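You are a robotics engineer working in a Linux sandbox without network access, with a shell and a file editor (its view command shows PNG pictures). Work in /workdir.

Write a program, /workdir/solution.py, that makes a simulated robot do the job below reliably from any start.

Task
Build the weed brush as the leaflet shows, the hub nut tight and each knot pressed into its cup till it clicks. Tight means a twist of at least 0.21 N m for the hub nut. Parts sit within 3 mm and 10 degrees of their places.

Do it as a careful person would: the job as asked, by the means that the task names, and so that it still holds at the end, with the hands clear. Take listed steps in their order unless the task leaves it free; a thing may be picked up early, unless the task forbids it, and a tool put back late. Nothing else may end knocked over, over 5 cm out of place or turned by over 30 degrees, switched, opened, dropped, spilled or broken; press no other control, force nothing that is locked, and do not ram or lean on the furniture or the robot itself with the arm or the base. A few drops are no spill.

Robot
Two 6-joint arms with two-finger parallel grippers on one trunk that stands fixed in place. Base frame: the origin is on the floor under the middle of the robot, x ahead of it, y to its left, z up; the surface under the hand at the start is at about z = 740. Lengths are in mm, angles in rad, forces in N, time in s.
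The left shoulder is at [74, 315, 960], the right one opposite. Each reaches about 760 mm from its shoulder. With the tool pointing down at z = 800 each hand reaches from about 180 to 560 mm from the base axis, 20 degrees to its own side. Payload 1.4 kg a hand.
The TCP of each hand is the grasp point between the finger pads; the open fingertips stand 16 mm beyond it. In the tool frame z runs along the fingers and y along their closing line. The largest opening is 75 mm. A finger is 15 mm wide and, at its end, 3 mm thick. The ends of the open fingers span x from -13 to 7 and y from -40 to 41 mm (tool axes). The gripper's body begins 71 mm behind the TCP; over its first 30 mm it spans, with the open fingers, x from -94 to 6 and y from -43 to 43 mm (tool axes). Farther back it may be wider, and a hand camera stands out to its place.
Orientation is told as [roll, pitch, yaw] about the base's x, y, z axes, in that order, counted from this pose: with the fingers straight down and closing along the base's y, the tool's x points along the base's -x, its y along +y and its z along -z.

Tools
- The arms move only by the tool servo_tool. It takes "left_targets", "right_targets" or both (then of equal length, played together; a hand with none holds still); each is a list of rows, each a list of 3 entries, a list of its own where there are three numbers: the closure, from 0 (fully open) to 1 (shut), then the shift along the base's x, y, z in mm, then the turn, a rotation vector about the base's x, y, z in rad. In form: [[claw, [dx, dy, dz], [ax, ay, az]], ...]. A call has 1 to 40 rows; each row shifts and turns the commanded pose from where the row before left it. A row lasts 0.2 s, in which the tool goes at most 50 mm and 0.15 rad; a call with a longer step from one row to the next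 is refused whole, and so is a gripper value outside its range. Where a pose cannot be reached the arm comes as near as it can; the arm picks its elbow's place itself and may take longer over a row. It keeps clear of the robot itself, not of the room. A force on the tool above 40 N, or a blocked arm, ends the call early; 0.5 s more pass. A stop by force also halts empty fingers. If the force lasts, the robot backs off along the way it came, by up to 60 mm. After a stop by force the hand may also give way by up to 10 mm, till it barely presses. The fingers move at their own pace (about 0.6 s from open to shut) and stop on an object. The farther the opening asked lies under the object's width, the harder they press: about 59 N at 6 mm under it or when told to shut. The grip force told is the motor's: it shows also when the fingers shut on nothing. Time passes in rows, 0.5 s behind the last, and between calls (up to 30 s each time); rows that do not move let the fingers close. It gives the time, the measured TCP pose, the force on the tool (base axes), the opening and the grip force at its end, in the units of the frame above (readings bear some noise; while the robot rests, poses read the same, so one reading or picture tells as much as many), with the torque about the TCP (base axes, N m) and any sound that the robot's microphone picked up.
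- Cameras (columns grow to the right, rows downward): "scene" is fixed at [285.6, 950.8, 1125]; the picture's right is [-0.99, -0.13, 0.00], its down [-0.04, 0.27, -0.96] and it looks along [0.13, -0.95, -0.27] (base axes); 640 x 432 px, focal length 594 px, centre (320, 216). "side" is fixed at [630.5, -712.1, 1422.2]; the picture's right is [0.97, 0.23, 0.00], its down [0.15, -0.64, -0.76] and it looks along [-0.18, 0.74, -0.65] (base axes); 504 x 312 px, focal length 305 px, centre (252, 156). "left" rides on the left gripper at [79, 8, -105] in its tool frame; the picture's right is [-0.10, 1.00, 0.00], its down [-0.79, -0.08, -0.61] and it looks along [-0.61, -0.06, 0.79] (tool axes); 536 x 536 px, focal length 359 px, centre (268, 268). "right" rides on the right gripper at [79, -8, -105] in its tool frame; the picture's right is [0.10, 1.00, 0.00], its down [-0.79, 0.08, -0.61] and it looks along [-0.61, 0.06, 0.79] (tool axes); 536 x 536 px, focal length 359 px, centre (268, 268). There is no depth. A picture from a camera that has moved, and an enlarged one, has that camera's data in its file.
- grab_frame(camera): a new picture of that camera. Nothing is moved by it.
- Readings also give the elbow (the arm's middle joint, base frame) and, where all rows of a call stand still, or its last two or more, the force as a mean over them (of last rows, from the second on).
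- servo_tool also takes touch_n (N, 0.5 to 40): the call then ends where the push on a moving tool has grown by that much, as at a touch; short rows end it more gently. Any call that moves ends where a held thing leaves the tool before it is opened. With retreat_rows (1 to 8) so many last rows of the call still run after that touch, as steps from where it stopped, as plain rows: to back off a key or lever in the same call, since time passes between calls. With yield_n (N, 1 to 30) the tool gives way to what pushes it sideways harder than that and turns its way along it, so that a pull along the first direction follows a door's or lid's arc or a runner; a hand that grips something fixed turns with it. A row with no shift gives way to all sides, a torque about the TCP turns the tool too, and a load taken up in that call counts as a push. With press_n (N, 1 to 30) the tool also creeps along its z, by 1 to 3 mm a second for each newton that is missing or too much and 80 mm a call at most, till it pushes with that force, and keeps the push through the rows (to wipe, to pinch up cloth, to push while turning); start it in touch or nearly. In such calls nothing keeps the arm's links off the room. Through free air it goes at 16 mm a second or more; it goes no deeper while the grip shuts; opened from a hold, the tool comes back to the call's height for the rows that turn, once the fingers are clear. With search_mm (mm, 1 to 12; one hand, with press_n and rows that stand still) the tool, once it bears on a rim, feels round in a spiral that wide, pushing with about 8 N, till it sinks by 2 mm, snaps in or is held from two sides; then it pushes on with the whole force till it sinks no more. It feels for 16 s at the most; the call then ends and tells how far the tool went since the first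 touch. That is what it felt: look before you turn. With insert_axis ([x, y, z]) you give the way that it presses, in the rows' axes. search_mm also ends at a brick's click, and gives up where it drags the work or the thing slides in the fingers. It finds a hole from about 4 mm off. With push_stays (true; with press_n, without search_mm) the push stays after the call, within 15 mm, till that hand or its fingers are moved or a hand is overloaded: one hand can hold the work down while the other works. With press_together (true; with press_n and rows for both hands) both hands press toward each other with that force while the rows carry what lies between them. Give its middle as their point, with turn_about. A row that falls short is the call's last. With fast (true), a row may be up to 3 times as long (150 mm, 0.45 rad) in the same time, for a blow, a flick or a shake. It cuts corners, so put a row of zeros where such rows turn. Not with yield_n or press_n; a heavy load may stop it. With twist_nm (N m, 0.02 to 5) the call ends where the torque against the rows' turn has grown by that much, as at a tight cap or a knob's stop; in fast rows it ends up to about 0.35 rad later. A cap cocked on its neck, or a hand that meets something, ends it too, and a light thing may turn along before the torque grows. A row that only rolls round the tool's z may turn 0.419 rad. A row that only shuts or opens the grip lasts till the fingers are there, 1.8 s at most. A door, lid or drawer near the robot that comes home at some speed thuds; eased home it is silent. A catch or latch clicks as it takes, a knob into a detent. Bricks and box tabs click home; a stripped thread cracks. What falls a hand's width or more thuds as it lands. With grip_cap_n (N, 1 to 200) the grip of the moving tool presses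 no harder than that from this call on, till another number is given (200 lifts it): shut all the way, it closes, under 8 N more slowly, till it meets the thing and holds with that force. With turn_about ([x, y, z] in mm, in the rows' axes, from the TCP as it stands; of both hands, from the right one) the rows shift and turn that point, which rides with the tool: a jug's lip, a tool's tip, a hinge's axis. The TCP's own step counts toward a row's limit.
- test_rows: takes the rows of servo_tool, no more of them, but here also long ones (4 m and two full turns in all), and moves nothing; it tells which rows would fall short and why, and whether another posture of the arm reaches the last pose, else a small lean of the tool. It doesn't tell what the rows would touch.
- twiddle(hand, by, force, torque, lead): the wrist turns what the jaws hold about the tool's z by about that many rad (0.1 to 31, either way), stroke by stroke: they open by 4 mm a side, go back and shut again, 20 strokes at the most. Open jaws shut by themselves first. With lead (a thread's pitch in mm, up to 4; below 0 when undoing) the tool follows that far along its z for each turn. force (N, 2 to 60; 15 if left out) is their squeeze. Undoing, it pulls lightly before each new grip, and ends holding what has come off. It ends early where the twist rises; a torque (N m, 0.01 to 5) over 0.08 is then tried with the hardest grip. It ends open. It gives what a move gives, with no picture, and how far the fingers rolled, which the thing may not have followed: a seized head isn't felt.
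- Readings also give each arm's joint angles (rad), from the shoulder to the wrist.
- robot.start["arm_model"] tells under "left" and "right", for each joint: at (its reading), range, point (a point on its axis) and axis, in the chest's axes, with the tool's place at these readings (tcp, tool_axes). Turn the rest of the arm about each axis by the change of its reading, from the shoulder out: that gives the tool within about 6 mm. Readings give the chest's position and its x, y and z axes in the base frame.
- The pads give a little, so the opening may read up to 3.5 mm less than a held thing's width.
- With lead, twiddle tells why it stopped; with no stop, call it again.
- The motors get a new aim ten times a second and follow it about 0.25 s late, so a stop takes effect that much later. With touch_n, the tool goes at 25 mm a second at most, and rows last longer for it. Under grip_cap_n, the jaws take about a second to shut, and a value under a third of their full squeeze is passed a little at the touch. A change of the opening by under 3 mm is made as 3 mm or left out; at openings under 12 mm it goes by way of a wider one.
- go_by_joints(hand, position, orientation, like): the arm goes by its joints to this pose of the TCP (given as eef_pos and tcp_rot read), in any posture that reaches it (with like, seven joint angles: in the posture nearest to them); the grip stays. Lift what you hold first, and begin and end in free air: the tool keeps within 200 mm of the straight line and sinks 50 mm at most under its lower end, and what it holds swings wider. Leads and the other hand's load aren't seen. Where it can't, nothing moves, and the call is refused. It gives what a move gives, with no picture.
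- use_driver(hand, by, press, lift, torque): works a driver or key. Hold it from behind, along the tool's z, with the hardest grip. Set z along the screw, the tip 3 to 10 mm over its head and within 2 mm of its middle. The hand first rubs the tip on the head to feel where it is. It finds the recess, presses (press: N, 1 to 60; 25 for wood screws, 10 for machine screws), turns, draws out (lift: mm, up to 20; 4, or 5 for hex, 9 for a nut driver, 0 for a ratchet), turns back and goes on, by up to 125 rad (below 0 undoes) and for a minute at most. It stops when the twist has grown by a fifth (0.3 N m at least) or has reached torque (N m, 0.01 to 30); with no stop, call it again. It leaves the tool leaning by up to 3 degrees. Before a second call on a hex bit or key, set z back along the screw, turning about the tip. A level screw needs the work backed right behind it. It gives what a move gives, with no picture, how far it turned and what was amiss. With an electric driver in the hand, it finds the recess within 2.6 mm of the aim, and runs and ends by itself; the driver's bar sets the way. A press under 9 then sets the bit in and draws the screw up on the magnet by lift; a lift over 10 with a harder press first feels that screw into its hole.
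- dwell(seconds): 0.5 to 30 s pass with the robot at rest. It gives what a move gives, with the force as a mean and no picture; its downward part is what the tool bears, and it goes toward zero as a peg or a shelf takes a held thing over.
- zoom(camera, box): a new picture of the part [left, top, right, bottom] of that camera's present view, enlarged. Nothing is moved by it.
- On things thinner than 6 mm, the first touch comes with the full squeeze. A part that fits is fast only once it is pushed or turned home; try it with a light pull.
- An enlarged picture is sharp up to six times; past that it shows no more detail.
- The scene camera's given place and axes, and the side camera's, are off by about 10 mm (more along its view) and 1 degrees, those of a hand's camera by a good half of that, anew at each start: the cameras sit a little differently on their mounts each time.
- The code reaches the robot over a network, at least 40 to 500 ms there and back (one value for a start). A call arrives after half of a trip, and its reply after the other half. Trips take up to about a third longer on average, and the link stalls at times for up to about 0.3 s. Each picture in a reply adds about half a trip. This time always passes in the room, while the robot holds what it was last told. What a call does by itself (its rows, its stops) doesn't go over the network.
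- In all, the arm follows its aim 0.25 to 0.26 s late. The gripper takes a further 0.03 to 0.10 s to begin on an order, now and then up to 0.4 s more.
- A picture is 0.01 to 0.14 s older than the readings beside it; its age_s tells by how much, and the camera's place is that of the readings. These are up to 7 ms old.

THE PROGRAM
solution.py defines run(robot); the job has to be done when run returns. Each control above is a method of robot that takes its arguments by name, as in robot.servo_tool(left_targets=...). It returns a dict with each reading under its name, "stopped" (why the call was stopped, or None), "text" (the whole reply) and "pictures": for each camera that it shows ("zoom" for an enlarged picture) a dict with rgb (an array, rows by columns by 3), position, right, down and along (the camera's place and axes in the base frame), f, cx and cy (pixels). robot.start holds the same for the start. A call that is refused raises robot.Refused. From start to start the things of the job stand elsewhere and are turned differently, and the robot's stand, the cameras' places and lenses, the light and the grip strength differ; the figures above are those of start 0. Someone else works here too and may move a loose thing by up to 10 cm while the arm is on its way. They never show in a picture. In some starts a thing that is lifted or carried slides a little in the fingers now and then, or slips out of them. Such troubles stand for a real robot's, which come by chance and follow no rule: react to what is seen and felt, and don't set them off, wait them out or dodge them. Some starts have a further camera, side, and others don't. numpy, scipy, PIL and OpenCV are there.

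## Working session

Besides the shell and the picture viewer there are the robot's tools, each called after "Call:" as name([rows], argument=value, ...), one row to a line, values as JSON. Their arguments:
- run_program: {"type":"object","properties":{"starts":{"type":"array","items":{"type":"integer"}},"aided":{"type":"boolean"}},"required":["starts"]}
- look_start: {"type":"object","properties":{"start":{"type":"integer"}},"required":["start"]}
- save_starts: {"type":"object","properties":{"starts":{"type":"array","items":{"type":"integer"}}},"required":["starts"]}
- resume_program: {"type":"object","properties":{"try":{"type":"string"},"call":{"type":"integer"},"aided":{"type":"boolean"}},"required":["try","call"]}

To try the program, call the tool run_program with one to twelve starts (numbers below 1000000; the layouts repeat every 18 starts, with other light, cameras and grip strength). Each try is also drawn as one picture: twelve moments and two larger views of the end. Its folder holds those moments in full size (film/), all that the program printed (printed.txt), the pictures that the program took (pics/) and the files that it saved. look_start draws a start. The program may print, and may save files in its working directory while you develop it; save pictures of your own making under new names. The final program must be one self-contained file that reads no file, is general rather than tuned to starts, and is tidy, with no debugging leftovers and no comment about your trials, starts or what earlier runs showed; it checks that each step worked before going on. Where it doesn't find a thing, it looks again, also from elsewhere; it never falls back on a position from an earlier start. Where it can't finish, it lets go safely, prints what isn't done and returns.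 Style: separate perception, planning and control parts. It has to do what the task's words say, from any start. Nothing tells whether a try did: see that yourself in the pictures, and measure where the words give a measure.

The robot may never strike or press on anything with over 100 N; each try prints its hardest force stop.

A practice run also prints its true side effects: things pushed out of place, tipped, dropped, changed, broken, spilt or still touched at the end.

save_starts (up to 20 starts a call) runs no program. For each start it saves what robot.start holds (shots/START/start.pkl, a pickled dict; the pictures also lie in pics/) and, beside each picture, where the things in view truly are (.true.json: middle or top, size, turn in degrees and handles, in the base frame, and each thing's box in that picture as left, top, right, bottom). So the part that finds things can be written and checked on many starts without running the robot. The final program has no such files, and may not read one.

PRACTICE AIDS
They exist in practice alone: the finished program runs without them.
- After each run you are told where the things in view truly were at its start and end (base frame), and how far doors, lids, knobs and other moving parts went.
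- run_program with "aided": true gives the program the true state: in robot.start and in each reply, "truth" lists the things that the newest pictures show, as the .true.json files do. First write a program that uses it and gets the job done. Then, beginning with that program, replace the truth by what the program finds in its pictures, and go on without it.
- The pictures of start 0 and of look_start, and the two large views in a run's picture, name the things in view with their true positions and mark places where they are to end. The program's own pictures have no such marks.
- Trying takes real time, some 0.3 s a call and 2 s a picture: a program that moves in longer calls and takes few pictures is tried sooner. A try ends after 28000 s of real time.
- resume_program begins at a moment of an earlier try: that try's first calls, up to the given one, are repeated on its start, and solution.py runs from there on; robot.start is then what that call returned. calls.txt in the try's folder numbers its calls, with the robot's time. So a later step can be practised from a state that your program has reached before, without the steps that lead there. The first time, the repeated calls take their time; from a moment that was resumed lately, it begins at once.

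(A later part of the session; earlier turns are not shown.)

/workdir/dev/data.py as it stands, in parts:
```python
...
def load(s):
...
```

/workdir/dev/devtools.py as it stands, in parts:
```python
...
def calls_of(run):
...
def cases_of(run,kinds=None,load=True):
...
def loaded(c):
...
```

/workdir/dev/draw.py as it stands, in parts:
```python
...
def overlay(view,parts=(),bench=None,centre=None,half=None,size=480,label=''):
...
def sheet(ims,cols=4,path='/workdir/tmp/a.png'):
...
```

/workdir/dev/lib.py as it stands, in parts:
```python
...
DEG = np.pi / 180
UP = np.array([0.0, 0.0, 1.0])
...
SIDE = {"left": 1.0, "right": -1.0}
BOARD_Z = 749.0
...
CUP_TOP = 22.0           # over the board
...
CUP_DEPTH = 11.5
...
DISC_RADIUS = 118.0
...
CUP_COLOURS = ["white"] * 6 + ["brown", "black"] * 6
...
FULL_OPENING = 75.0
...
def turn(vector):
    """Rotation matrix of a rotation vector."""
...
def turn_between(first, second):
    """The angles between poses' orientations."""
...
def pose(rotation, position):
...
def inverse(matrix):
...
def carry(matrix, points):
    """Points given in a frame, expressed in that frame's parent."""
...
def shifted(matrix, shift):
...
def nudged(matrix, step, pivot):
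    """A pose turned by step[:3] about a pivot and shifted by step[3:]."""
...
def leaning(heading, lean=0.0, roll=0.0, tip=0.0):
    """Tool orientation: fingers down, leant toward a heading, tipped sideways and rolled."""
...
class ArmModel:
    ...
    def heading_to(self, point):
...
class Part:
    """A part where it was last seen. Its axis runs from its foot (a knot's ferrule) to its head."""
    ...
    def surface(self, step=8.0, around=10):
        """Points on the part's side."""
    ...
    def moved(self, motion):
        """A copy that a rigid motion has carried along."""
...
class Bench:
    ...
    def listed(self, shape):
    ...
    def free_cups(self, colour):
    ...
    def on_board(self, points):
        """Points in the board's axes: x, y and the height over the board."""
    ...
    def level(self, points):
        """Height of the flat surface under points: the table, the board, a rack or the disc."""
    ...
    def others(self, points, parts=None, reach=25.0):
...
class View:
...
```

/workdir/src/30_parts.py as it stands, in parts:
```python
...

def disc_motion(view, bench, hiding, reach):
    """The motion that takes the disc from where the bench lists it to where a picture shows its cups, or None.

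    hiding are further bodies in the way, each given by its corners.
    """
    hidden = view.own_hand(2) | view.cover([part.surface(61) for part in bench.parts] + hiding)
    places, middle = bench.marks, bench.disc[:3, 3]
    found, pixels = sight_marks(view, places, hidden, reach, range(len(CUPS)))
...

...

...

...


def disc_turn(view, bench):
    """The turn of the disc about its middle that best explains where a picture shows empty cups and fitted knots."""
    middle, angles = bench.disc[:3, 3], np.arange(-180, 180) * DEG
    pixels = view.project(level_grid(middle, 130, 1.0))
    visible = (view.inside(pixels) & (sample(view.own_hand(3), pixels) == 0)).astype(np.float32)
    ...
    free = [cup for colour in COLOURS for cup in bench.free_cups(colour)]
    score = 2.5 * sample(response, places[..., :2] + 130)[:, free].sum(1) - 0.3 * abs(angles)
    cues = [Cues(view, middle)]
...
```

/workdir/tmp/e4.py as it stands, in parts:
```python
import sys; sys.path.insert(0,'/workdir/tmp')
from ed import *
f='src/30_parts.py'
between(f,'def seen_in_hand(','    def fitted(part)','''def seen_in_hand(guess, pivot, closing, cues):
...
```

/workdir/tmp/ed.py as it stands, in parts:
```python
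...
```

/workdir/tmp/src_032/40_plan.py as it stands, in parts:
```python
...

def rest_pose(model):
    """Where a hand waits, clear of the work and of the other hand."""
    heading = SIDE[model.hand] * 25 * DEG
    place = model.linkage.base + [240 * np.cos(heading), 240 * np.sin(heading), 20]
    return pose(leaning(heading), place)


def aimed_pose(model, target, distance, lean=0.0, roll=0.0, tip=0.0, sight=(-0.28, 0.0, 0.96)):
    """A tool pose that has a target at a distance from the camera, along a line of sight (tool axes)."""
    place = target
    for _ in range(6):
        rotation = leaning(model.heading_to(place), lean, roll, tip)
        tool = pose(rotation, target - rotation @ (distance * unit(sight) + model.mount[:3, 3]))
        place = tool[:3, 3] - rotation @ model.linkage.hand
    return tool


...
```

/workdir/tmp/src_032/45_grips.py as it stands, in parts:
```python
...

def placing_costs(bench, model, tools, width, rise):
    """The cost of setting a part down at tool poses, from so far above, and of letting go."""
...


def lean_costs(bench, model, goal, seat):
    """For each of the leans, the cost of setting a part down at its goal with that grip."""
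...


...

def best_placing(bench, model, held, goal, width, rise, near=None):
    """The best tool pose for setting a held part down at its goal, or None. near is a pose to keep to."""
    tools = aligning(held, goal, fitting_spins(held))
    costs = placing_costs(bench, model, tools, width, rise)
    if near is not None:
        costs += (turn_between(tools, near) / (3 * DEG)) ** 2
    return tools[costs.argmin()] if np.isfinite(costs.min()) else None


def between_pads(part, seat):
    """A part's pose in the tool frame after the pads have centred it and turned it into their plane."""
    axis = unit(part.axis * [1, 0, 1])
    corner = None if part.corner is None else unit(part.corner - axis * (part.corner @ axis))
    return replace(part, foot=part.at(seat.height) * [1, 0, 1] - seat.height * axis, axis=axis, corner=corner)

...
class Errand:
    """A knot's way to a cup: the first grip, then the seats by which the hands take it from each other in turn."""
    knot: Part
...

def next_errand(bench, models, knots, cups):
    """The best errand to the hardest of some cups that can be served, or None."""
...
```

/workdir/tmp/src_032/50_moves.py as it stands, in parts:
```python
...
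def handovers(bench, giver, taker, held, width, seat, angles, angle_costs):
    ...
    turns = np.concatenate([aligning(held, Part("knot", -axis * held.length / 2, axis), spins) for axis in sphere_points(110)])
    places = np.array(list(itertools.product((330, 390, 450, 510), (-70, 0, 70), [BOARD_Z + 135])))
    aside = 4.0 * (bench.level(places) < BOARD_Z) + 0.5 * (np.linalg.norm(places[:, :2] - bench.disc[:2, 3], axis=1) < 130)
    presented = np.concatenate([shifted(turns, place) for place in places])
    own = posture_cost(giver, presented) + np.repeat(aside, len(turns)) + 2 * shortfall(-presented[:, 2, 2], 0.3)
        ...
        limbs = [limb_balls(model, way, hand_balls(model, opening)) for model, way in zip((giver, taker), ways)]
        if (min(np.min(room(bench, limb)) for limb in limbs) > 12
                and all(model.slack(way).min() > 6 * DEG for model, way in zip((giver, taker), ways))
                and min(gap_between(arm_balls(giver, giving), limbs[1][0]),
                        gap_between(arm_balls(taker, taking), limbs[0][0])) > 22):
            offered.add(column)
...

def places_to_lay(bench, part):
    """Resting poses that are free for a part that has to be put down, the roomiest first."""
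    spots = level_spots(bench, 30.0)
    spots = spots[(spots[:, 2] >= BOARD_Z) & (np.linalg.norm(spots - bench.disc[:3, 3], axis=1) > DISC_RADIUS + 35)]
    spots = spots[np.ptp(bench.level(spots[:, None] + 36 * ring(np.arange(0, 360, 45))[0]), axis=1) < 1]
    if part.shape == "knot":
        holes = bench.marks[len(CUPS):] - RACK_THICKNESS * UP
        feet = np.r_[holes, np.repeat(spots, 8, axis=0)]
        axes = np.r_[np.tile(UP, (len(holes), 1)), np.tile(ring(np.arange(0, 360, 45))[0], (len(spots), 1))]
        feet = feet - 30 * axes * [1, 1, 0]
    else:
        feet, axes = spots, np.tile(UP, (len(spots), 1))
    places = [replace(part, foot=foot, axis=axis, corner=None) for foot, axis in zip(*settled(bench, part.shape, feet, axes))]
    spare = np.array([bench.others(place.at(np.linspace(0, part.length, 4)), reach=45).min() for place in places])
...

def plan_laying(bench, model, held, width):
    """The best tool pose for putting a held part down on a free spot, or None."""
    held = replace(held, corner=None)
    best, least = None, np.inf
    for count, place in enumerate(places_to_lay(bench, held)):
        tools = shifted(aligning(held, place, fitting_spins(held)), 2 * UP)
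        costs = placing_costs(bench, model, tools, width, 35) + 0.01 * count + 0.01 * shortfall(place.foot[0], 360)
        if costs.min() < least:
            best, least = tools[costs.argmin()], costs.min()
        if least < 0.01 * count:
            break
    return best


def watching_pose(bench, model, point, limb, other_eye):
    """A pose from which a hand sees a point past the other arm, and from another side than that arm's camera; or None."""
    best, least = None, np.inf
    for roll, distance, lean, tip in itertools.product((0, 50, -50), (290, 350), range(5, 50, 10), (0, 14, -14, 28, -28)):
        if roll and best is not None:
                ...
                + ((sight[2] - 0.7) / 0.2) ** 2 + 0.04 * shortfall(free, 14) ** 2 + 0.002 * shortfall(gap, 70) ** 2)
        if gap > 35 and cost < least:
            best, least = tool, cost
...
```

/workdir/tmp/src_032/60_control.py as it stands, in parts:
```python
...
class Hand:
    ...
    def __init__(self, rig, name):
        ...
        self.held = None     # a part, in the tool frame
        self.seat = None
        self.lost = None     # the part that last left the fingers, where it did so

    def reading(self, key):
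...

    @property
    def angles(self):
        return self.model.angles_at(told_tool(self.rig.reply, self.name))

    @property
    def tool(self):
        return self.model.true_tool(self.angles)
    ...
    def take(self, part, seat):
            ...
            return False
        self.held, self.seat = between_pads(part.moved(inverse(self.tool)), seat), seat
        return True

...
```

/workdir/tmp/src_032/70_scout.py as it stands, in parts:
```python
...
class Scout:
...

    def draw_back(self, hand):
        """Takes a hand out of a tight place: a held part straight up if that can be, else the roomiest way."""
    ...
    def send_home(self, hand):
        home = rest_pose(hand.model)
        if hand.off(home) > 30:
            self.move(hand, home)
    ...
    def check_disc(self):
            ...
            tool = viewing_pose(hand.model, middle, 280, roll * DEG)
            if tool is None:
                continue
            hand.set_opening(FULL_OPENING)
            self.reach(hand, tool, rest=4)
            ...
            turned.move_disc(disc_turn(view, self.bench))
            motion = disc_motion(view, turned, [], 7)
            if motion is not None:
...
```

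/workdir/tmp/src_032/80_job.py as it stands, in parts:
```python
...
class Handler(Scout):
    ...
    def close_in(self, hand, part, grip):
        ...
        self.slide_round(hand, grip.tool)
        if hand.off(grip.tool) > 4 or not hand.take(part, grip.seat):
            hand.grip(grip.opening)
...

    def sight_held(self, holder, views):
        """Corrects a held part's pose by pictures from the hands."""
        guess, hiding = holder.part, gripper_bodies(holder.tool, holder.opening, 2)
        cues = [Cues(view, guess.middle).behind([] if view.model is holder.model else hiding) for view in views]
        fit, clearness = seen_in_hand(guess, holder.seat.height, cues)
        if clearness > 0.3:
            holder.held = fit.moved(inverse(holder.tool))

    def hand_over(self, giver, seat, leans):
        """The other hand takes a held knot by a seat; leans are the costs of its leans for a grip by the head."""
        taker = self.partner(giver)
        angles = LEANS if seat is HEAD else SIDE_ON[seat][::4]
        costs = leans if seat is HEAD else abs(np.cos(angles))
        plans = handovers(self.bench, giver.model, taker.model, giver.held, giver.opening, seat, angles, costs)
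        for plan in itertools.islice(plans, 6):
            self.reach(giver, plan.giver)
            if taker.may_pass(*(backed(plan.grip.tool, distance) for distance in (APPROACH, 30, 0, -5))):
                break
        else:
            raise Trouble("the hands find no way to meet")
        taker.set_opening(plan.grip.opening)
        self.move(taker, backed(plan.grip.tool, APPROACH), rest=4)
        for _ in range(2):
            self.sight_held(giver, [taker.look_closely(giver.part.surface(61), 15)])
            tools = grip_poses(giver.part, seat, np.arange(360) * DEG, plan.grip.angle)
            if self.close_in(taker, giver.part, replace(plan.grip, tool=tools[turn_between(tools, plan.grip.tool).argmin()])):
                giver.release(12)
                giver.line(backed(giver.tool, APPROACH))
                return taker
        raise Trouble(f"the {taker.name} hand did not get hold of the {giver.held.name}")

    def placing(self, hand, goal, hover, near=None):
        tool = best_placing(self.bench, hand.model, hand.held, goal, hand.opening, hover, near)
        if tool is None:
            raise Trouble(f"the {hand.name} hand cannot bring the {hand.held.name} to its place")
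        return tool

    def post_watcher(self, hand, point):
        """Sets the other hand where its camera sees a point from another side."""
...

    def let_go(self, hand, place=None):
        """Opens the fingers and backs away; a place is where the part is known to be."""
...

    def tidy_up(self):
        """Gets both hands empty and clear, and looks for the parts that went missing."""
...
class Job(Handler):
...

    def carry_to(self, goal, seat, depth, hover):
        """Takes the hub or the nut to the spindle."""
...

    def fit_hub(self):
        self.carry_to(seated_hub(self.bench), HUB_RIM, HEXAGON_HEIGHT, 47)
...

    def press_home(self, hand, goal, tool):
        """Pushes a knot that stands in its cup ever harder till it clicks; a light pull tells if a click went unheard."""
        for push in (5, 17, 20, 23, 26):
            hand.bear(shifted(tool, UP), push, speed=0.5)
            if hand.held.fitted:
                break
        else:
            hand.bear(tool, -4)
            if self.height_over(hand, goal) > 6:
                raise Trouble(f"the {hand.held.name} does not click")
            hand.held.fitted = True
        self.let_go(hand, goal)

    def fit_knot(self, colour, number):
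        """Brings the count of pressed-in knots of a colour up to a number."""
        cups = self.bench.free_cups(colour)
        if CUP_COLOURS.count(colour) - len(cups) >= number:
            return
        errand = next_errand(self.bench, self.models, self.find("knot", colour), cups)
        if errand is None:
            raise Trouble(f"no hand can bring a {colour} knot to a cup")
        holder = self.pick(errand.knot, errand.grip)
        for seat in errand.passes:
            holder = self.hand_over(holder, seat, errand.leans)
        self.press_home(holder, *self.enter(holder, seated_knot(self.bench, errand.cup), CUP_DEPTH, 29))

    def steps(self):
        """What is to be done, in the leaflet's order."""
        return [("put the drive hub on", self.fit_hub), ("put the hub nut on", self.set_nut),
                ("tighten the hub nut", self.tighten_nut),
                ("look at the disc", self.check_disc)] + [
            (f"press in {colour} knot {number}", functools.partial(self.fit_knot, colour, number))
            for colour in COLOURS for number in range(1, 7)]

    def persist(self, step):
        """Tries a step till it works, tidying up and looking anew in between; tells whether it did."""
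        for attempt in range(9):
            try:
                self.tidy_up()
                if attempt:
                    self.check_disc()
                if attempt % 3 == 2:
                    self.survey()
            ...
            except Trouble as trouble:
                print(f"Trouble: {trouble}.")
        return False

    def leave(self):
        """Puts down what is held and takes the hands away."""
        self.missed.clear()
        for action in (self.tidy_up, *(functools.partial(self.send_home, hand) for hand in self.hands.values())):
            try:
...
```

```bash
cd /workdir; cat > tmp/e5.py <<'EOF'
import sys; sys.path.insert(0,'/workdir/tmp')
from ed import *
# ---- perception
f='src/30_parts.py'
sub(f,"np.arange(-180, 180) * DEG\n    pixels = view.project(level_grid(middle, 130","np.arange(-29, 30) * DEG\n    pixels = view.project(level_grid(middle, 130")
sub(f,"- 0.3 * abs(angles)","- 2 * abs(angles)")
sub(f,'''def disc_motion(view, bench, hiding, reach):
    """The motion that takes the disc from where the bench lists it to where a picture shows its cups, or None.

    hiding are further bodies in the way, each given by its corners.
    """
    hidden = view.own_hand(2) | view.cover([part.surface(61) for part in bench.parts] + hiding)
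''','''def disc_motion(view, bench, reach=7.0):
    """The motion that takes the disc from where the bench lists it to where a steep view shows its cups, or None."""
    hidden = view.own_hand(2) | view.cover([part.surface(61) for part in bench.parts])
''')
# ---- planning
f='src/40_plan.py'
between(f,'def rest_pose(','def aimed_pose(','''def rest_pose(model):
    """Where an empty hand waits, clear of the work and of the other hand."""
    heading = SIDE[model.hand] * 25 * DEG
    place = model.linkage.base + [240 * np.cos(heading), 240 * np.sin(heading), 20]
    return pose(leaning(heading), place)


def waiting_pose(bench, model):
    """Where a hand waits with a part in it: low over its end of the board."""
    spot = carry(bench.board, [0, SIDE[model.hand] * 290, 150])
    tools = pose(leaning(model.heading_to(spot), np.arange(-10, 60, 5) * DEG), spot)
    costs = posture_cost(model, tools)
    return tools[costs.argmin()] if np.isfinite(costs.min()) else rest_pose(model)


''')
f='src/45_grips.py'
between(f,'def placing_costs(','def lean_costs(','''def placing_costs(bench, model, tools, width, rise, spare=0.0):
    """The cost of setting a part down at tool poses, from so far above, and of letting go; spare is added to the gaps."""
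    cost = posture_cost(model, tools) + 0.5 * posture_cost(model, shifted(tools, rise * UP))
    keep = np.isfinite(cost)
    if keep.any():
        way = np.stack([tools[keep], backed(tools[keep], 25)])
        fixed, loose = room(bench, placed(way, hand_balls(model, width + 10)))
        cost[keep] += crowding_cost(fixed.min(0) + spare, loose.min(0) + spare - 2)
    return cost


''')
between(f,'def best_placing(','def between_pads(','''def best_placing(bench, model, held, goal, width, rise, near=None):
    """The best tool pose for setting a held part down at its goal, or None. near is a pose to keep to."""
    tools = aligning(held, goal, fitting_spins(held))
    for spare in (0.0, 3.0)[near is not None:]:
        costs = placing_costs(bench, model, tools, width, rise, spare)
        if near is not None:
            costs += (turn_between(tools, near) / (3 * DEG)) ** 2
        if np.isfinite(costs.min()):
            return tools[costs.argmin()]
    return None


''')
sub(f,'''    """A knot's way to a cup: the first grip, then the seats by which the hands take it from each other in turn."""''',
'''    """A knot's way to a cup: the grip that picks it, then the seats by which the hands take it from each other in turn."""''')
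between(f,'def next_errand(',None,'''def ranked_cups(bench, models, cups):
    """Cups with each hand's costs of the leans there, the hardest cup first."""
    ranks = [(cup, {name: lean_costs(bench, model, seated_knot(bench, cup), HEAD) for name, model in models.items()})
             for cup in cups]
    return sorted(ranks, key=lambda rank: -sum(min(costs.min(), 12) for costs in rank[1].values()))


def next_errand(bench, models, knots, cups):
    """The best errand to the hardest of some cups that can be served, or None."""
    picks, best = {}, None
    for cup, leans in ranked_cups(bench, models, cups):
        for knot in (knot for knot in knots if in_the_way(bench, cup) in ([], [knot])):
            for errand in errands_for(bench, models, knot, cup, leans, picks):
                errand.cost += 3 * knot.failures - 8 * (np.linalg.norm(knot.middle - bench.disc[:3, 3]) < DISC_RADIUS)
                if best is None or errand.cost < best.cost:
                    best = errand
        if best:
            return best
    return None


def onward_errand(bench, models, name, held, seat, cups, regrip):
    """The rest of an errand for a knot that a hand holds by a seat, or None; regrip rules out the present grip."""
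    for cup, leans in ranked_cups(bench, models, [cup for cup in cups if not in_the_way(bench, cup)]):
        tool = best_placing(bench, models[name], held, seated_knot(bench, cup), seat.width, 25)
        if seat is HEAD and not regrip and tool is not None:
            return Errand(held, cup, None, (), leans[name], 0.0)
        passes, last = ((FERRULE, HEAD), leans[name]) if seat is HEAD else ((HEAD,), leans[other_hand(name)])
        if np.isfinite(last.min()):
            return Errand(held, cup, None, passes, last, last.min())
    return None
''')
f='src/50_moves.py'
between(f,"    places = np.array(list(itertools.product((330","    presented = ",'''    spots = np.array(list(itertools.product((-140, -90, -40, 10), (-75, 0, 75), [135 - CUP_TOP])))
    places, aside = carry(bench.board, spots), (shortfall(spots[:, 0], -30) / 55) ** 2
''')
sub(f,'''                and min(gap_between(arm_balls(giver, giving), limbs[1][0]),
                        gap_between(arm_balls(taker, taking), limbs[0][0])) > 22):''',
'''                and min(gap_between(arm, limb) for arm, others in zip(arms, limbs[::-1]) for limb in others) > 38):''')
sub(f,'''        if (min(np.min(room(bench, limb))''','''        arms = [arm_balls(giver, giving), arm_balls(taker, taking)]
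        if (min(np.min(room(bench, limb))''')
between(f,'def places_to_lay(','def plan_laying(','''def places_to_lay(bench, part):
    """Resting poses on the bare board that are free for a part that has to be put down, the roomiest first."""
    spots = level_spots(bench, 20.0)
    spots = spots[(bench.level(spots + 34 * ring(np.arange(0, 360, 30))[0][:, None]) == BOARD_Z).all(0)]
    axes = np.r_[ring(np.arange(0, 360, 45))[0], [UP]] if part.shape == "knot" else UP[None]
    feet, axes = np.repeat(spots, len(axes), axis=0), np.tile(axes, (len(spots), 1))
    feet, axes = settled(bench, part.shape, feet - axes * part.length / 2, axes)
    places = [replace(part, foot=foot, axis=axis, corner=None) for foot, axis in zip(feet, axes)]
    spare = np.array([bench.others(place.at(np.linspace(0, part.length, 4)), reach=45).min() for place in places])
    return [places[index] for index in np.argsort(-spare, kind="stable") if spare[index] > 30]


''')
between(f,'def plan_laying(','def watching_pose(','''def plan_laying(bench, model, held, width):
    """The best tool pose for putting a held part down on a free spot, or None; a knot had better lie, far from the edge."""
    held = replace(held, corner=None)
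    best, least = None, np.inf
    for count, place in enumerate(places_to_lay(bench, held)):
        risk = 0.002 * count + 0.03 * shortfall(bench.on_board(place.middle)[0], -60)
        if held.shape == "knot":
            risk *= 1 + 4 * place.axis[2]
            risk += 6 * place.axis[2]
        if risk < least:
            tools = shifted(aligning(held, place, fitting_spins(held)[::2]), 2 * UP)
            costs = placing_costs(bench, model, tools, width, 35) + risk
            if costs.min() < least:
                best, least = tools[costs.argmin()], costs.min()
    return best


''')
sub(f,'''def watching_pose(bench, model, point, limb, other_eye):
    """A pose from which a hand sees a point past the other arm, and from another side than that arm's camera; or None."""''',
'''def watching_pose(bench, model, point, limb, other_eye, tried):
    """A pose from which a hand sees a point past the other arm, and from another side than that arm's camera; or None.

    tried are poses not to be used again.
    """''')
sub(f,'''        if gap > 35 and cost < least:''','''        if gap > 35 and cost < least and all(turn_between(tool, other) > 18 * DEG for other in tried):''')
# ---- control
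f='src/60_control.py'
sub(f,'''        self.seat = None
''','''        self.seat = None
        self.setbacks = 0    # since the part was taken
''')
sub(f,'''        self.held, self.seat = between_pads(part.moved(inverse(self.tool)), seat), seat
''','''        self.held, self.seat, self.setbacks = between_pads(part.moved(inverse(self.tool)), seat), seat, 0
''')
# ---- scout
f='src/70_scout.py'
sub(f,'''    def draw_back(self, hand):''','''    @property
    def holder(self):
        """The hand that holds a part, or None."""
        return next((hand for hand in self.hands.values() if hand.held), None)

    def draw_back(self, hand):''')
sub(f,"home = rest_pose(hand.model)\n","home = waiting_pose(self.bench, hand.model) if hand.held else rest_pose(hand.model)\n")
sub(f,"            if tool is None:\n                continue\n            hand.set_opening(FULL_OPENING)","            if tool is None or hand.held:\n                continue\n            hand.set_opening(FULL_OPENING)")
sub(f,"disc_motion(view, turned, [], 7)","disc_motion(view, turned)")
# ---- job
f='src/80_job.py'
sub(f,'''        if hand.off(grip.tool) > 4 or not hand.take(part, grip.seat):''','''        short = (grip.tool - hand.tool)[:3, 3] @ grip.tool[:3, 2]
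        if short > 4 or hand.off(grip.tool) > 7 or not hand.take(part, grip.seat):''')
between(f,'    def sight_held(','    def placing(','''    def sight_held(self, holder, views):
        """Corrects a held part's pose by pictures from both hands; tells whether it shows clearly."""
        guess = holder.part
        cues = [Cues(view, guess.middle).of(guess, self.bench.parts) for view in views]
        cues = [cue.behind([body for hand in self.hands.values() if hand.model is not cue.view.model
                            for body in gripper_bodies(hand.tool, hand.opening, 2)]) for cue in cues]
        fit, clearness = seen_in_hand(guess, holder.seat.height, holder.tool[:3, 1], cues)
        if clearness > 0.35:
            holder.held = fit.moved(inverse(holder.tool))
        return clearness > 0.35

    def hand_over(self, giver, seat, leans):
        """The other hand takes a held knot by a seat; leans are the costs of its leans for a grip by the head."""
        taker = self.partner(giver)
        angles = LEANS if seat is HEAD else SIDE_ON[seat][::4]
        costs = leans if seat is HEAD else abs(np.cos(angles))
        plans = handovers(self.bench, giver.model, taker.model, giver.held, giver.opening, seat, angles, costs)
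        plans = list(itertools.islice(plans, 7))
        for plan in plans[giver.setbacks:] + plans[:giver.setbacks]:
            self.reach(giver, plan.giver)
            if taker.may_pass(*(backed(plan.grip.tool, distance) for distance in (APPROACH, 30, 0, -5))):
                break
        else:
            raise Trouble("the hands find no way to meet")
        taker.set_opening(plan.grip.opening)
        self.move(taker, backed(plan.grip.tool, APPROACH), rest=4)
        self.sight_held(giver, [hand.look_closely(giver.part.surface(61), 15) for hand in (giver, taker)])
        tools = grip_poses(giver.part, seat, np.arange(360) * DEG, plan.grip.angle)
        tool = tools[turn_between(tools, plan.grip.tool).argmin()]
        if turn_between(tool, plan.grip.tool) > 12 * DEG or not taker.may_pass(backed(tool, 30), tool):
            raise Trouble(f"the {giver.held.name} has moved in the {giver.name} hand")
        if not self.close_in(taker, giver.part, replace(plan.grip, tool=tool)):
            raise Trouble(f"the {taker.name} hand did not get hold of the {giver.held.name}")
        giver.release(12)
        giver.line(backed(giver.tool, APPROACH))
        return taker

''')
between(f,'    def post_watcher(','    def let_go(','''    def post_watcher(self, hand, point, tried):
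        """Sets the other hand where its camera sees a point from another side; tried lists where it has been."""
        watcher = self.partner(hand)
        eye = carry(hand.tool, hand.model.mount[:3, 3])
        tool = watching_pose(self.bench, watcher.model, point, hand.limb, eye, tried)
        if tool is not None:
            watcher.set_opening(FULL_OPENING)
            self.move(watcher, tool, rest=4)
            tried.append(tool)
        if not tried:
            raise Trouble(f"the {watcher.name} hand finds no place to watch from")

    def aim(self, hand, goal):
        """Looks at the held part and the cups from two sides; gives the goal as the pictures show it, or None."""
        points = [hand.part.foot, hand.part.at(goal.length), goal.at(CUP_DEPTH)]
        own, other = (viewer.look_closely(points, 42 if goal.shape == "knot" else 65) for viewer in (hand, self.partner(hand)))
        hiding = [hand.part.surface(61), *gripper_bodies(hand.tool, hand.opening, 2)]
        rims = np.r_[goal.foot[:2], self.bench.disc[2, 3]]
        sightings = [cups_shift(view, self.bench, rims, hiding, reach) for view, reach in ((own, 12), (other, 22))]
        shifts = [shift for shift, clearness in sightings if clearness > 0.33]
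        if not shifts:
            raise Trouble("the cups do not show where they were")
        other.place(shifted(other.camera, shifts[0] - shifts[-1]))
        return replace(goal, foot=goal.foot + shifts[0]) if self.sight_held(hand, [own, other]) else None

    def height_over(self, hand, goal):
        """The height of the held part's foot over its goal; infinite where it is beside the goal."""
        offset = hand.part.foot - goal.foot
        return offset[2] if np.linalg.norm(offset[:2]) < 7 else np.inf

    def lower(self, hand, goal, tool, depth):
        """Lowers the held part gently, and more firmly once it is past the rim; tells whether it went into its place."""
        hand.bear(shifted(tool, (depth - 6) * UP), 0, speed=0.15)
        if depth - 3 < self.height_over(hand, goal) < depth + 5:
            hand.bear(shifted(tool, (depth - 3) * UP), 3, speed=0.15)
        if self.height_over(hand, goal) < depth - 3:
            hand.bear(shifted(tool, UP), 5, speed=0.5)
        return -4 < self.height_over(hand, goal) < depth / 2

    def enter(self, hand, place, depth, hover):
        """Brings the held part into a place, which it enters at a depth; gives the place as it shows and the tool's pose."""
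        self.reach(hand, shifted(self.placing(hand, place, hover), hover * UP))
        stands = []
        for count, twist in enumerate((0, 0, 0, 4, -4, 8, -8, 0, 0)):
            if count % 3 == 0:
                self.post_watcher(hand, place.at(depth + 8), stands)
            goal = self.aim(hand, place)
            if goal is None:
                continue
            twisted = goal.moved(nudged(np.eye(4), np.r_[twist * DEG * UP, 0, 0, 0], goal.foot))
            tool = self.placing(hand, twisted, hover, hand.tool)
            if turn_between(tool, hand.tool) > 9 * DEG or hand.off(shifted(tool, hover * UP)) > 10:
                self.move(hand, shifted(tool, hover * UP), rest=4)
                continue
            hand.line(shifted(tool, (hover - 9) * UP), speed=0.25, rest=1)
            if self.lower(hand, goal, tool, depth):
                return goal, tool
            hand.line(shifted(hand.tool, 4 * UP), shifted(tool, hover * UP), speed=0.3, rest=3)
        raise Trouble(f"the {hand.held.name} does not go into its place")

''')
between(f,'    def tidy_up(','# ====','''    def tidy_up(self, patience=3):
        """Gets the hands clear and looks for missing parts. A part stays in its hand for so many setbacks."""
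        hands = sorted(self.hands.values(), key=lambda hand: hand.held is not None)
        if hands[0].held:
            hands[0].release()
        for hand in hands:
            if hand.held and hand.held.fitted:
                self.let_go(hand)
            if hand.lost:
                self.missed.append(hand.lost.middle)
                hand.lost = None
                hand.grip(hand.seat.width + 10)
            self.draw_back(hand)
        if self.holder and (self.holder.setbacks >= patience or self.missed):
            self.lay_down(self.holder)
        while self.missed:
            self.look_about(self.missed.pop())


''')
between(f,'    def carry_to(','    def fit_hub(','''    def fetch(self, goal, seat):
        """Picks up the hub or the nut so that it can be set down at its goal; gives the hand that holds it."""
        part = self.find(goal.shape)[0]
        grip = plan_carry(self.bench, self.models, part, goal, seat)
        if grip is None or grip.cost > AWKWARD:
            shift = plan_shift(self.bench, self.models, part, seat)
            if shift and (grip is None or shift.cost < grip.cost - AWKWARD / 2):
                self.lay_down(self.pick(part, shift))
                part = self.find(goal.shape)[0]
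                grip = plan_carry(self.bench, self.models, part, goal, seat)
        if grip is None:
            raise Trouble(f"no hand can bring the {part.name} to its place")
        return self.pick(part, grip)

    def carry_to(self, place, seat, depth, hover):
        """Takes the hub or the nut to the spindle."""
        if any(part.fitted for part in self.bench.listed(place.shape)):
            return
        if self.holder and self.holder.setbacks > 1:
            self.lay_down(self.holder)
        hand = self.holder or self.fetch(place, seat)
        goal, _ = self.enter(hand, place, depth, hover)
        goal = self.aim(hand, place) or goal
        if self.height_over(hand, goal) > 5:
            raise Trouble(f"the {hand.held.name} is not down in its place")
        hand.held.fitted = True
        self.let_go(hand, place)

''')
between(f,'    def press_home(','    def steps(','''    def press_home(self, hand, goal, tool):
        """Pushes a knot that stands in its cup ever harder till it clicks; a light pull tells if a click went unheard."""
        for push in (17, 21, 25):
            if hand.held.fitted or not -10 < self.height_over(hand, goal) < 6:
                break
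            hand.bear(shifted(tool, UP), push, speed=0.5)
        if not hand.held.fitted:
            hand.bear(shifted(tool, 3 * UP), -4)
            if abs(self.height_over(hand, goal)) > 4:
                raise Trouble(f"the {hand.held.name} does not click")
            hand.held.fitted = True

    def take_knot(self, colour, cups):
        """Gets a knot into a hand, unless one is there; gives its errand."""
        hand = self.holder
        if hand:
            errand = onward_errand(self.bench, self.models, hand.name, hand.held, hand.seat, cups, hand.setbacks > 1)
            if errand:
                return errand
            self.lay_down(hand)
        errand = next_errand(self.bench, self.models, self.find("knot", colour), cups)
        if errand is None:
            raise Trouble(f"no hand can bring a {colour} knot to a cup")
        self.pick(errand.knot, errand.grip)
        return errand

    def fit_knot(self, colour, number):
        """Brings the count of pressed-in knots of a colour up to a number."""
        cups = self.bench.free_cups(colour)
        if CUP_COLOURS.count(colour) - len(cups) >= number:
            return
        errand = self.take_knot(colour, cups)
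        for seat in errand.passes:
            self.hand_over(self.holder, seat, errand.leans)
        hand, place = self.holder, seated_knot(self.bench, errand.cup)
        goal, tool = self.enter(hand, place, CUP_DEPTH, 29)
        self.press_home(hand, goal, tool)
        self.let_go(hand, place)
        if np.linalg.norm(goal.foot - place.foot) > 3:
            self.check_disc()

''')
sub(f,"        giver.line(backed(giver.tool, APPROACH))\n        return taker\n","        giver.line(backed(giver.tool, APPROACH))\n")
sub(f,"                if attempt % 3 == 2:","                if attempt % 3 == 2 and not self.holder:")
sub(f,'''                print(f"Trouble: {trouble}.")
        return False''','''                print(f"Trouble: {trouble}.")
                for hand in self.hands.values():
                    hand.setbacks += 1
        return False''')
sub(f,"for action in (self.tidy_up, *(","for action in (functools.partial(self.tidy_up, patience=0),\n                       *(")
sub(f,"for attempt in range(9):","for attempt in range(12):")
EOF
python3 tmp/e5.py; python3 build.py; cat tmp/dry.py tmp/dryall.sh
```

```text
"kinematic dry run: perfect robot, no pictures"
import sys; sys.path.insert(0,'/workdir/dev')
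from data import *
from scipy.spatial.transform import Rotation
class Fake:
    class Refused(Exception): pass
    def __init__(s,start): s.start=start; s.T={h:told_tool(start,h) for h in HANDS}; s.w={h:75. for h in HANDS}; s.t=0; s.n=0
    def servo_tool(s,**k):
        r={'stopped':None,'text':''}; s.n+=1
        for h in HANDS:
            rows=k.get(h+'_targets')
            if rows:
                assert len(rows)<=40
                for c,d,a in rows:
                    assert np.linalg.norm(d)<=50 and np.linalg.norm(a)<=0.15,(d,a)
                    s.T[h]=pose(turn(a)@s.T[h][:3,:3],s.T[h][:3,3]+d); s.w[h]=75*(1-c) if c<1 else s.shut(h)
                s.t+=0.2*len(rows)+0.9
            r[h+'_eef_pos']=s.T[h][:3,3]; r[h+'_tcp_rot']=Rotation.from_matrix(s.T[h][:3,:3]@np.diag([-1,1,-1])).as_euler('xyz'); r[h+'_grip_width']=s.w[h]; r[h+'_wrist_force']=[0,0,0]; r[h+'_moment']=[0,0,.4]
        if k.get('twist_nm') and s.job.nut_turn>37: r['stopped']='torque'
        return r
    def test_rows(s,**k): return {'text':''}
    def shut(s,h): return s.want[h]
def dry(s):
    S=load(s); models,b=pickle.load(open(f'tmp/bench{s}.pkl','rb')); F=Fake(S['start']); F.want={}; job=Job(F); F.job=job; job.models=models; job.bench=b
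    for n,h in job.hands.items(): h.model=models[n]; F.T[n]=h.model.linkage.forward(h.model.angles_for(rest_pose(h.model)))
    for m in models.values(): m.heading,m.backlash=0,0
    job.rig.reply=F.servo_tool(); return job,F
Hand.led=lambda h,p:p; ArmModel.note=lambda m,t:None
Hand.look_closely=lambda *a:None; lib.review=lambda *a:None; Handler.sight_held=lambda *a,**k:None; lib.disc_motion=lambda *a:None
_take=Hand.take
def take(h,p,seat): h.rig.robot.want[h.name]=seat.width-1.3; return _take(h,p,seat)
Hand.take=take
_enter=Handler.enter
def enter(j,h,g,*a,**k): j.rig.robot.floor=g.foot[2]; return _enter(j,h,g,*a,**k)
Handler.enter=enter
def bear(h,tool,push,speed=0):
    F=h.rig.robot; F.T[h.name]=h.model.linkage.forward(h.model.angles_for(tool)); h.play(h.still(6))
    if push>10: h.held.fitted=True
Hand.bear=bear
_follow=Hand.follow
Hand.follow=lambda h,path,speed=1.0,rest=0,push=None,**k:_follow(h,path,speed,rest,None,**k)
lib.disc_turn=lambda *a:np.eye(4)
_ld=Handler.lay_down
def ld(j,h): print('  LAY',h.held.name); _ld(j,h); j.bench.parts[-1].foot[2]=j.bench.level(j.bench.parts[-1].foot)
Handler.lay_down=ld
Handler.aim=lambda j,h,g:g
LAST={}
for nm in ('plan_route',):
    def mk(nm,f):
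        def g(*a): LAST[nm]=a; return f(*a)
        return g
    setattr(lib,nm,mk(nm,getattr(lib,nm)))
if __name__=='__main__':
  for s in map(int,sys.argv[1:]):
    job,F=dry(s); t=time.process_time(); out=[]
    for k in job.bench.parts:
        if k.shape=='knot' and not k.colour: k.colour='black'
    for name,step in [('hub',job.fit_hub),('nut',job.set_nut),('tight',job.tighten_nut)]+[(c,lambda c=c,n=n:job.fit_knot(c,n+1)) for c in COLOURS for n in range(6)]:
        if name in COLOURS and not job.loose('knot',name): continue
        try: step()
        except Trouble as e:
            if os.environ.get('STOP'): pickle.dump((job.bench,job.models,{n:(h.angles,h.held,h.opening,h.balls) for n,h in job.hands.items()},LAST),open('tmp/fail.pkl','wb')); raise
            tb=[f.name for f in traceback.extract_tb(e.__traceback__)]; out.append((name,str(e),tb[2:-1]))
            for n,h in job.hands.items(): h.held=None; h.closure=0; F.w[n]=75; F.T[n]=h.model.linkage.forward(h.model.angles_for(rest_pose(h.model)))
            job.rig.reply=F.servo_tool()
    print(s,'sim',round(F.t),'calls',F.n,'cpu',round(time.process_time()-t),'left',[job.bench.free_cups(c) for c in COLOURS],out,flush=True)
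#!/bin/bash
cd /workdir; ./py tmp/dry.py 18 19 20 21 22 23 24 25 26 > tmp/dry1.txt 2>&1 & ./py tmp/dry.py 27 28 29 30 31 32 33 34 35 > tmp/dry2.txt 2>&1; wait; cat tmp/dry1.txt tmp/dry2.txt | cut -c1-300
```

```bash
cd /workdir; python3 - <<'EOF'
import sys; sys.path.insert(0,'/workdir/tmp')
from ed import *
sub('80_job.py',"        return -4 < self.height_over(hand, goal) < depth / 2","        return hand.held.fitted or -4 < self.height_over(hand, goal) < depth / 2")
sub('tmp/dry.py',"Handler.sight_held=lambda *a,**k:None","Handler.sight_held=lambda *a,**k:True")
sub('tmp/dry.py',"    print(s,'sim'","    print(s,'pass',np.percentile([p[0] for p in PASS],[50,90,100]).round(1) if PASS else 0,'x',np.percentile([p[1] for p in PASS],[0,50]).round() if PASS else 0,end=' '); PASS.clear()\n    print('sim'")
sub('tmp/dry.py',"LAST={}","""PASS=[]; _ho=lib.handovers
def ho(bench,*a):
    for k,p in enumerate(_ho(bench,*a)):
        if not k: PASS.append((p.grip.cost,bench.on_board(carry(p.giver,a[2].middle))[0]))
        yield p
lib.handovers=ho
LAST={}""")
sub('tmp/dry.py',"Handler.aim=lambda j,h,g:g","Handler.aim=lambda j,h,g:g\nHandler.height_over=lambda j,h,g:(h.part.foot-g.foot)[2]")
EOF
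python3 build.py; time tmp/dryall.sh
```

```text
18 pass [1.  1.3 1.3] x [-40. -40.] sim 1185 calls 492 cpu 30 left [[], [], []] []
19 pass [1.1 1.2 2.1] x [-40. -40.] sim 1145 calls 466 cpu 30 left [[], [], []] []
20 pass [1.  1.4 2.3] x [-40.  10.] sim 1221 calls 502 cpu 35 left [[], [], []] []
21 pass [1.2 2.2 3.1] x [-40. -40.] sim 1206 calls 505 cpu 28 left [[], [], []] []
22 pass [0.9 1.8 2.8] x [-40.  10.] sim 1259 calls 502 cpu 38 left [[], [], []] []
23 pass [0.9 1.3 3.1] x [-40. -15.] sim 1242 calls 503 cpu 38 left [[], [], []] []
24 pass [1.1 2.4 2.8] x [-40.  10.] sim 1219 calls 493 cpu 36 left [[], [], []] []
25 pass [1.4 2.3 2.8] x [-40. -40.] sim 1215 calls 510 cpu 36 left [[], [], []] []
26 pass [1.  1.7 2.3] x [-40. -40.] sim 1216 calls 496 cpu 39 left [[3], [], []] []
27 pass [1.1 1.9 3.1] x [-40. -40.] sim 1248 calls 523 cpu 38 left [[], [], []] []
28 pass [1.4 3.1 7.2] x [-40. -40.] sim 1260 calls 531 cpu 25 left [[], [], []] []
29 pass [0.9 1.2 1.3] x [-40.  10.] sim 1139 calls 467 cpu 31 left [[], [], []] []
30 pass [1.2 2.4 4.1] x [-40. -40.] sim 1265 calls 532 cpu 36 left [[], [], []] []
31 pass [1.1 1.9 2.3] x [-40. -40.] sim 1251 calls 523 cpu 31 left [[], [], []] []
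32 pass [1.2 2.4 2.6] x [-40. -40.] sim 1157 calls 475 cpu 32 left [[], [], []] []
33 pass [0.9 1.8 2.3] x [-40. -15.] sim 1233 calls 502 cpu 36 left [[], [], []] []
  LAY hub
34 pass [1.5 2.8 3.8] x [-40.  10.] sim 1246 calls 527 cpu 22 left [[], [], []] []
35 pass [1.  2.2 2.9] x [-40.  10.] sim 1175 calls 475 cpu 34 left [[], [], []] []
real	5m12.665s
user	9m49.244s
sys	0m5.868s
```

```bash
cd /workdir; cat > tmp/miss.py <<'EOF'
import sys; sys.path.insert(0,'/workdir/dev')
from draw import *
import json
run='032_start44'
C=[c for c in cases_of(run,['review'],load=False) if len(c['views'])>5]
print([c['n'] for c in C])
T={}
for c in cases_of(run,None,load=False):
    if c['n']<80:
        pass
job=pickle.load(open(sorted(glob.glob(f'runs/{run}/job_*.pkl'),key=lambda p:int(p.split('_')[-1][:-4]))[0],'rb'))
for n,name,k,r in calls_of(run)[:90]:
    t=r.get('truth'); t=t['things'] if isinstance(t,dict) else t
    for x in t or []:
        if x['name'].endswith('knot'): T[tuple(x['centre'])]=x
miss=[x for x in T.values() if min(np.linalg.norm(p.middle-x['centre']) for p in job.bench.parts)>8]
print(len(T),miss)
m=np.array(miss[0]['centre'],float); ims=[]
for c in C[:4]:
    loaded(c)
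    for v in c['views']:
        if v.inside(v.project(m),20): ims.append(overlay(v,centre=m,half=55,size=320,label=f"{c['n']} sc{v.scale_at(m):.1f}"))
sheet(ims[:15],5)
EOF
./py tmp/miss.py
```

```text
[414, 455, 493]
14 [{'name': 'white knot', 'centre': [326.0, 361.0, 758.0], 'size': [25.0, 25.0, 61.0], 'yaw': 89.0, 'tilt': 85, 'foot_top_z': [741.0, 776.0]}]
```

View /workdir/tmp/a.png

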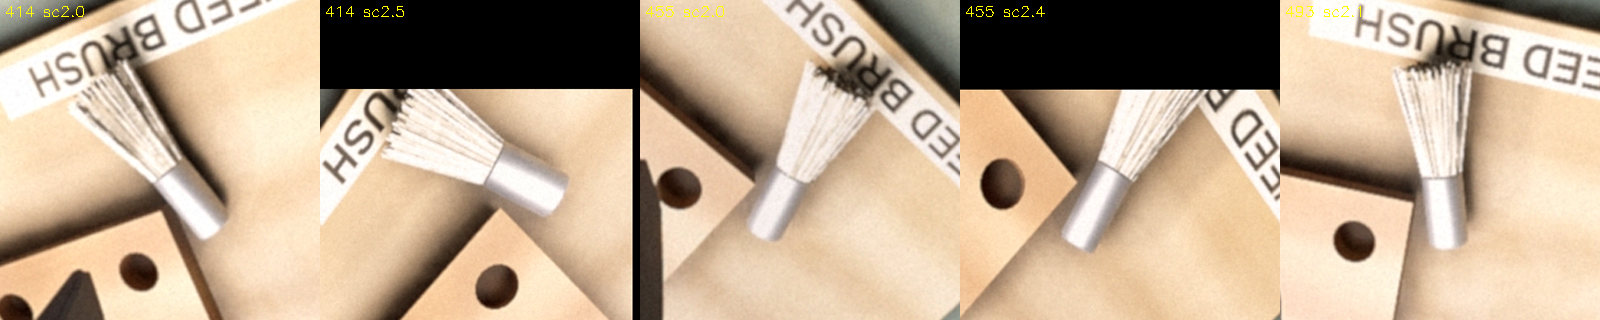

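```bash
cd /workdir; cat > tmp/miss2.py <<'EOF'
import sys; sys.path.insert(0,'/workdir/dev')
from draw import *
run='032_start44'
m=np.array([326.8,361,758.4])
for c in [c for c in cases_of(run,['review'],load=False) if len(c['views'])>5]:
    loaded(c); b=c['bench']; cues=[Cues(v,m) for v in c['views'] if v.inside(v.project(m),-20)]
    best=None
    for ax in ([1,0,0],[-1,0,0],[0,1,0],[0,-1,0]):
        p=Part('knot',m-30.5*np.array(ax,float),np.array(ax,float)); p=refined(b,p,cues); q=quality(b,p,cues)
        if best is None or q>best[0]: best=(q,p)
    q,p=best
    print(c['n'],len(cues),'q',q,p.middle,p.axis,'per view',[round(quality(b,p,[k]),2) for k in cues],'score',resting_score(b,'knot',cues,1.5)(p.foot[None],p.axis[None]),'restless',restless(b,'knot',p.foot[None],p.axis[None]),'pooled',pooled(p.at(np.array([40,45,50]))*[1,1,0]+[0,0,759],cues,0,3.0))
    P=lib.PROBES['knot']
    for k in cues:
        out=[]
        for name,sel in (('streak',P.cue==STREAK),('grain+',(P.cue==GRAIN)&(P.weight>0)),('grain-',(P.cue==GRAIN)&(P.weight<0)),('edge',P.cue==EDGE),('steel',P.cue==STEEL)):
            Q=copy.copy(P); Q.weight=P.weight*sel; t,mo=evidence('knot',p.foot[None],p.axis[None],[k],0.5,table={'knot':Q}); out.append(f'{name} {t[0]:.2f}/{mo[0]:.2f}')
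        print('     ',*out)
    print('   found',[(f.middle,round(f.clearness,2)) for f in find_parts(b,'knot',cues,spots_near(b,m,60),10)])
EOF
./py tmp/miss2.py
```

```text
414 2 q 0.2988101876000437 [325.34 361.48 758.75] [-0.96 -0.27  0.09] per view [0.43, 0.13] score [1.97] restless [0.] pooled [0.42 0.46 0.49]
      streak 0.21/0.99 grain+ 0.08/1.21 grain- -0.42/0.92 edge 1.91/1.50 steel 0.93/1.16
      streak -0.30/0.96 grain+ -0.67/1.32 grain- -0.63/0.67 edge 1.23/1.32 steel 1.18/1.15
   found []
455 3 q 0.21995061924935266 [325.34 360.96 758.75] [-0.96 -0.27  0.09] per view [0.07, -0.02, 0.47] score [0.98] restless [0.] pooled [0.22 0.17 0.13]
      streak -0.58/0.87 grain+ -0.88/1.80 grain- 0.03/0.76 edge 0.93/1.29 steel 0.95/1.09
      streak -0.17/0.29 grain+ -0.27/0.61 grain- -0.06/0.31 edge 0.12/0.41 steel 0.33/0.42
      streak -0.27/0.72 grain+ -0.76/0.83 grain- 0.21/0.52 edge 1.93/1.58 steel 1.40/1.16
   found [(array([288.27, 339.13, 758.75]), 0.29)]
493 2 q 0.33733265074159513 [324.88 361.43 758.75] [-0.97 -0.23  0.09] per view [0.44, -0.11] score [1.49] restless [0.] pooled [0.18 0.36 0.37]
      streak 0.09/0.92 grain+ 0.17/1.63 grain- -0.05/0.77 edge 1.54/1.28 steel 0.96/1.13
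      streak -0.14/0.20 grain+ 0.03/0.77 grain- -0.08/0.28 edge 0.00/0.00 steel 0.00/0.00
   found []
```

```bash
cd /workdir; cat dev/data.py; cat tmp/benches.py; cat dev/replay.py | head -70; ls tmp/cases_*
```

```text
import sys; sys.path.insert(0,'/workdir/dev')
from devtools import *
import mont
def state_path(s): return glob.glob(f'/workdir/runs/0[12][90]_start{s}/state.pkl')[0]
def load(s):
    S=pickle.load(open(state_path(s),'rb'))
    T=[]
    for L in S['truths']+[S['start'].get('truth')]:
        L=L['things'] if isinstance(L,dict) else L
        for t in L or []:
            if not any(t['name']==u['name'] and np.linalg.norm(np.array(t['centre'])-u['centre'])<4 for u in T): T.append(t)
    S['things']=T; return S
def draw(im,v,p,col=(0,255,0)):
    H,R=OUTLINES[p.shape].T; e=unit(v.eye-p.middle); u=unit(np.cross(e,p.axis)); w=np.cross(p.axis,u); a=np.linspace(0,2*np.pi,24)
    def pl(P): cv2.polylines(im,[np.clip(v.project(P)*16,-1e6,1e6).astype(np.int32)],False,col,1,cv2.LINE_AA,4)
    for h,r in zip(H,R): pl(p.at(h)+r*(np.outer(np.cos(a),u)+np.outer(np.sin(a),w)))
    for sg in (1,-1): pl(p.at(H)+sg*np.outer(R,u))
def crop(v,c,half,size=160,parts=(),col=(0,255,0)):
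    import copy; u=v.project(c); h=half*v.scale_at(c); k=size/2/h
    w=copy.copy(v); w.focal=v.focal*k; w.centre=(v.centre-u)*k+size/2
    im=cv2.warpAffine(v.rgb,np.array([[k,0,size/2-u[0]*k],[0,k,size/2-u[1]*k]]),(size,size))
    for p in parts: draw(im,w,p,col)
    return im
def cues_of(S):
    B=S['disc']
    out=[]
    for v in S['views']:
        r=v.rays(v.size/2); c=v.eye+r*(BOARD_Z+10-v.eye[2])/r[2]; out.append(Cues(v,c))
    return out
import sys; sys.path.insert(0,'/workdir/dev')
from data import *
from collections import Counter
for s in range(18,36):
    S=load(s); b=Bench(S['disc']); C=cues_of(S); X=pickle.load(open(f'tmp/others{s}.pkl','rb')); K=pickle.load(open(f'tmp/knots{s}.pkl','rb'))[:18]
    for k in K: k.tones=(); note_colour(b,k,C)
    h=X['hub'][0]
    if h.score<1: h2=refined(b,refined(b,h,C,True),C,True); print('hub',quality(b,h2,C),h2.middle,h2.axis,[t['centre'] for t in S['things'] if 'hub'==t['name'][-3:]]); h=h2
    b.parts=[h,X['nut'][0]]+K
    print(s,dict(Counter(k.colour for k in K)),end='; ')
    pickle.dump((S['models'],b),open(f'tmp/bench{s}.pkl','wb'))
"offline replay of a recorded try: replay(run, job_number, until) runs the code on the recorded replies"
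from devtools import *
import re
class Done(Exception): pass
def pics_of(run,C=None):
    C=C or calls_of(run)
    files=sorted([f for f in glob.glob(f'/workdir/runs/{run}/pics/*.png') if not os.path.basename(f).startswith('000')],key=lambda f:int(os.path.basename(f).split('_')[0]))
    nums=[c[0] for c in C if c[1] in('zoom','grab_frame')]
    return dict(zip(nums,files))
class Replay:
    class Refused(Exception): pass
    def __init__(s,run,n,until=1e9):
        s.C={c[0]:c for c in calls_of(run)}; s.pics=pics_of(run,list(s.C.values())); s.n=n; s.until=until; s.truth=None; s.t=0
        s.text={}; last=0; s.refused=set()
        for l in open(f'/workdir/runs/{run}/out.txt'):
            m=re.match(r'\s+#(\d+) ',l)
            if m: last=int(m[1]); s.text[last]=l
            elif 'REFUSED WAY' in l: last+=1; s.refused.add(last)
    def __getattr__(s,name):
        if name.startswith('__'): raise AttributeError
        def f(**k):
            s.n+=1
            if s.n>s.until: raise Done()
            n,nm,kk,r=s.C[s.n]; r=dict(r)
            assert nm==name,(s.n,nm,name)
            r.setdefault('text','short' if n in s.refused else s.text.get(n,''))
            if r.get('truth'): s.truth=r['truth']['things'] if isinstance(r['truth'],dict) else r['truth']
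            if n in s.pics: r['pictures']={('zoom' if nm=='zoom' else k['camera']):load_pic(s.pics[n])}
            return r
        return f
def job_at(run,n,until=1e9):
    "the saved job at or before call n, with a replaying robot"
    nums=[int(f.split('_')[-1][:-4]) for f in glob.glob(f'/workdir/runs/{run}/job_*.pkl')]
    k=max(x for x in nums if x<=n); job=pickle.load(open(f'/workdir/runs/{run}/job_{k}.pkl','rb')); job.rig.robot=Replay(run,k,until)
    return job
def state_at(run,n,where=None):
    "replays up to and including call n; gives the job and the frames' locals at the next call (or at the first Trouble after n)"
    job=job_at(run,n-1,n); R=job.rig.robot; out={}
    init=Trouble.__init__
    def spy(self,*a):
        init(self,*a)
        if R.n>=n: grab(sys._getframe(1)); raise Done()
    def grab(f):
        while f: out.setdefault(f.f_code.co_name,dict(f.f_locals)); f=f.f_back
    Trouble.__init__=spy; so=sys.stdout; sys.stdout=open(os.devnull,'w')
    try:
        steps=job.steps()
        for k in range(job.step,len(steps)): job.persist(steps[k][1])
    except Done:
        if not out:
            tb=sys.exc_info()[2]
            while tb.tb_next: tb=tb.tb_next
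            grab(tb.tb_frame)
    finally: Trouble.__init__=init; sys.stdout=so
    return job,out
tmp/cases_032_start44.pkl
tmp/cases_032_start45.pkl
tmp/cases_032_start54.pkl
tmp/cases_032_start55.pkl
tmp/cases_032_start56.pkl
tmp/cases_032_start57.pkl
tmp/cases_032_start58.pkl
tmp/cases_032_start60.pkl
tmp/cases_032_start64.pkl
tmp/cases_032_start88.pkl
```

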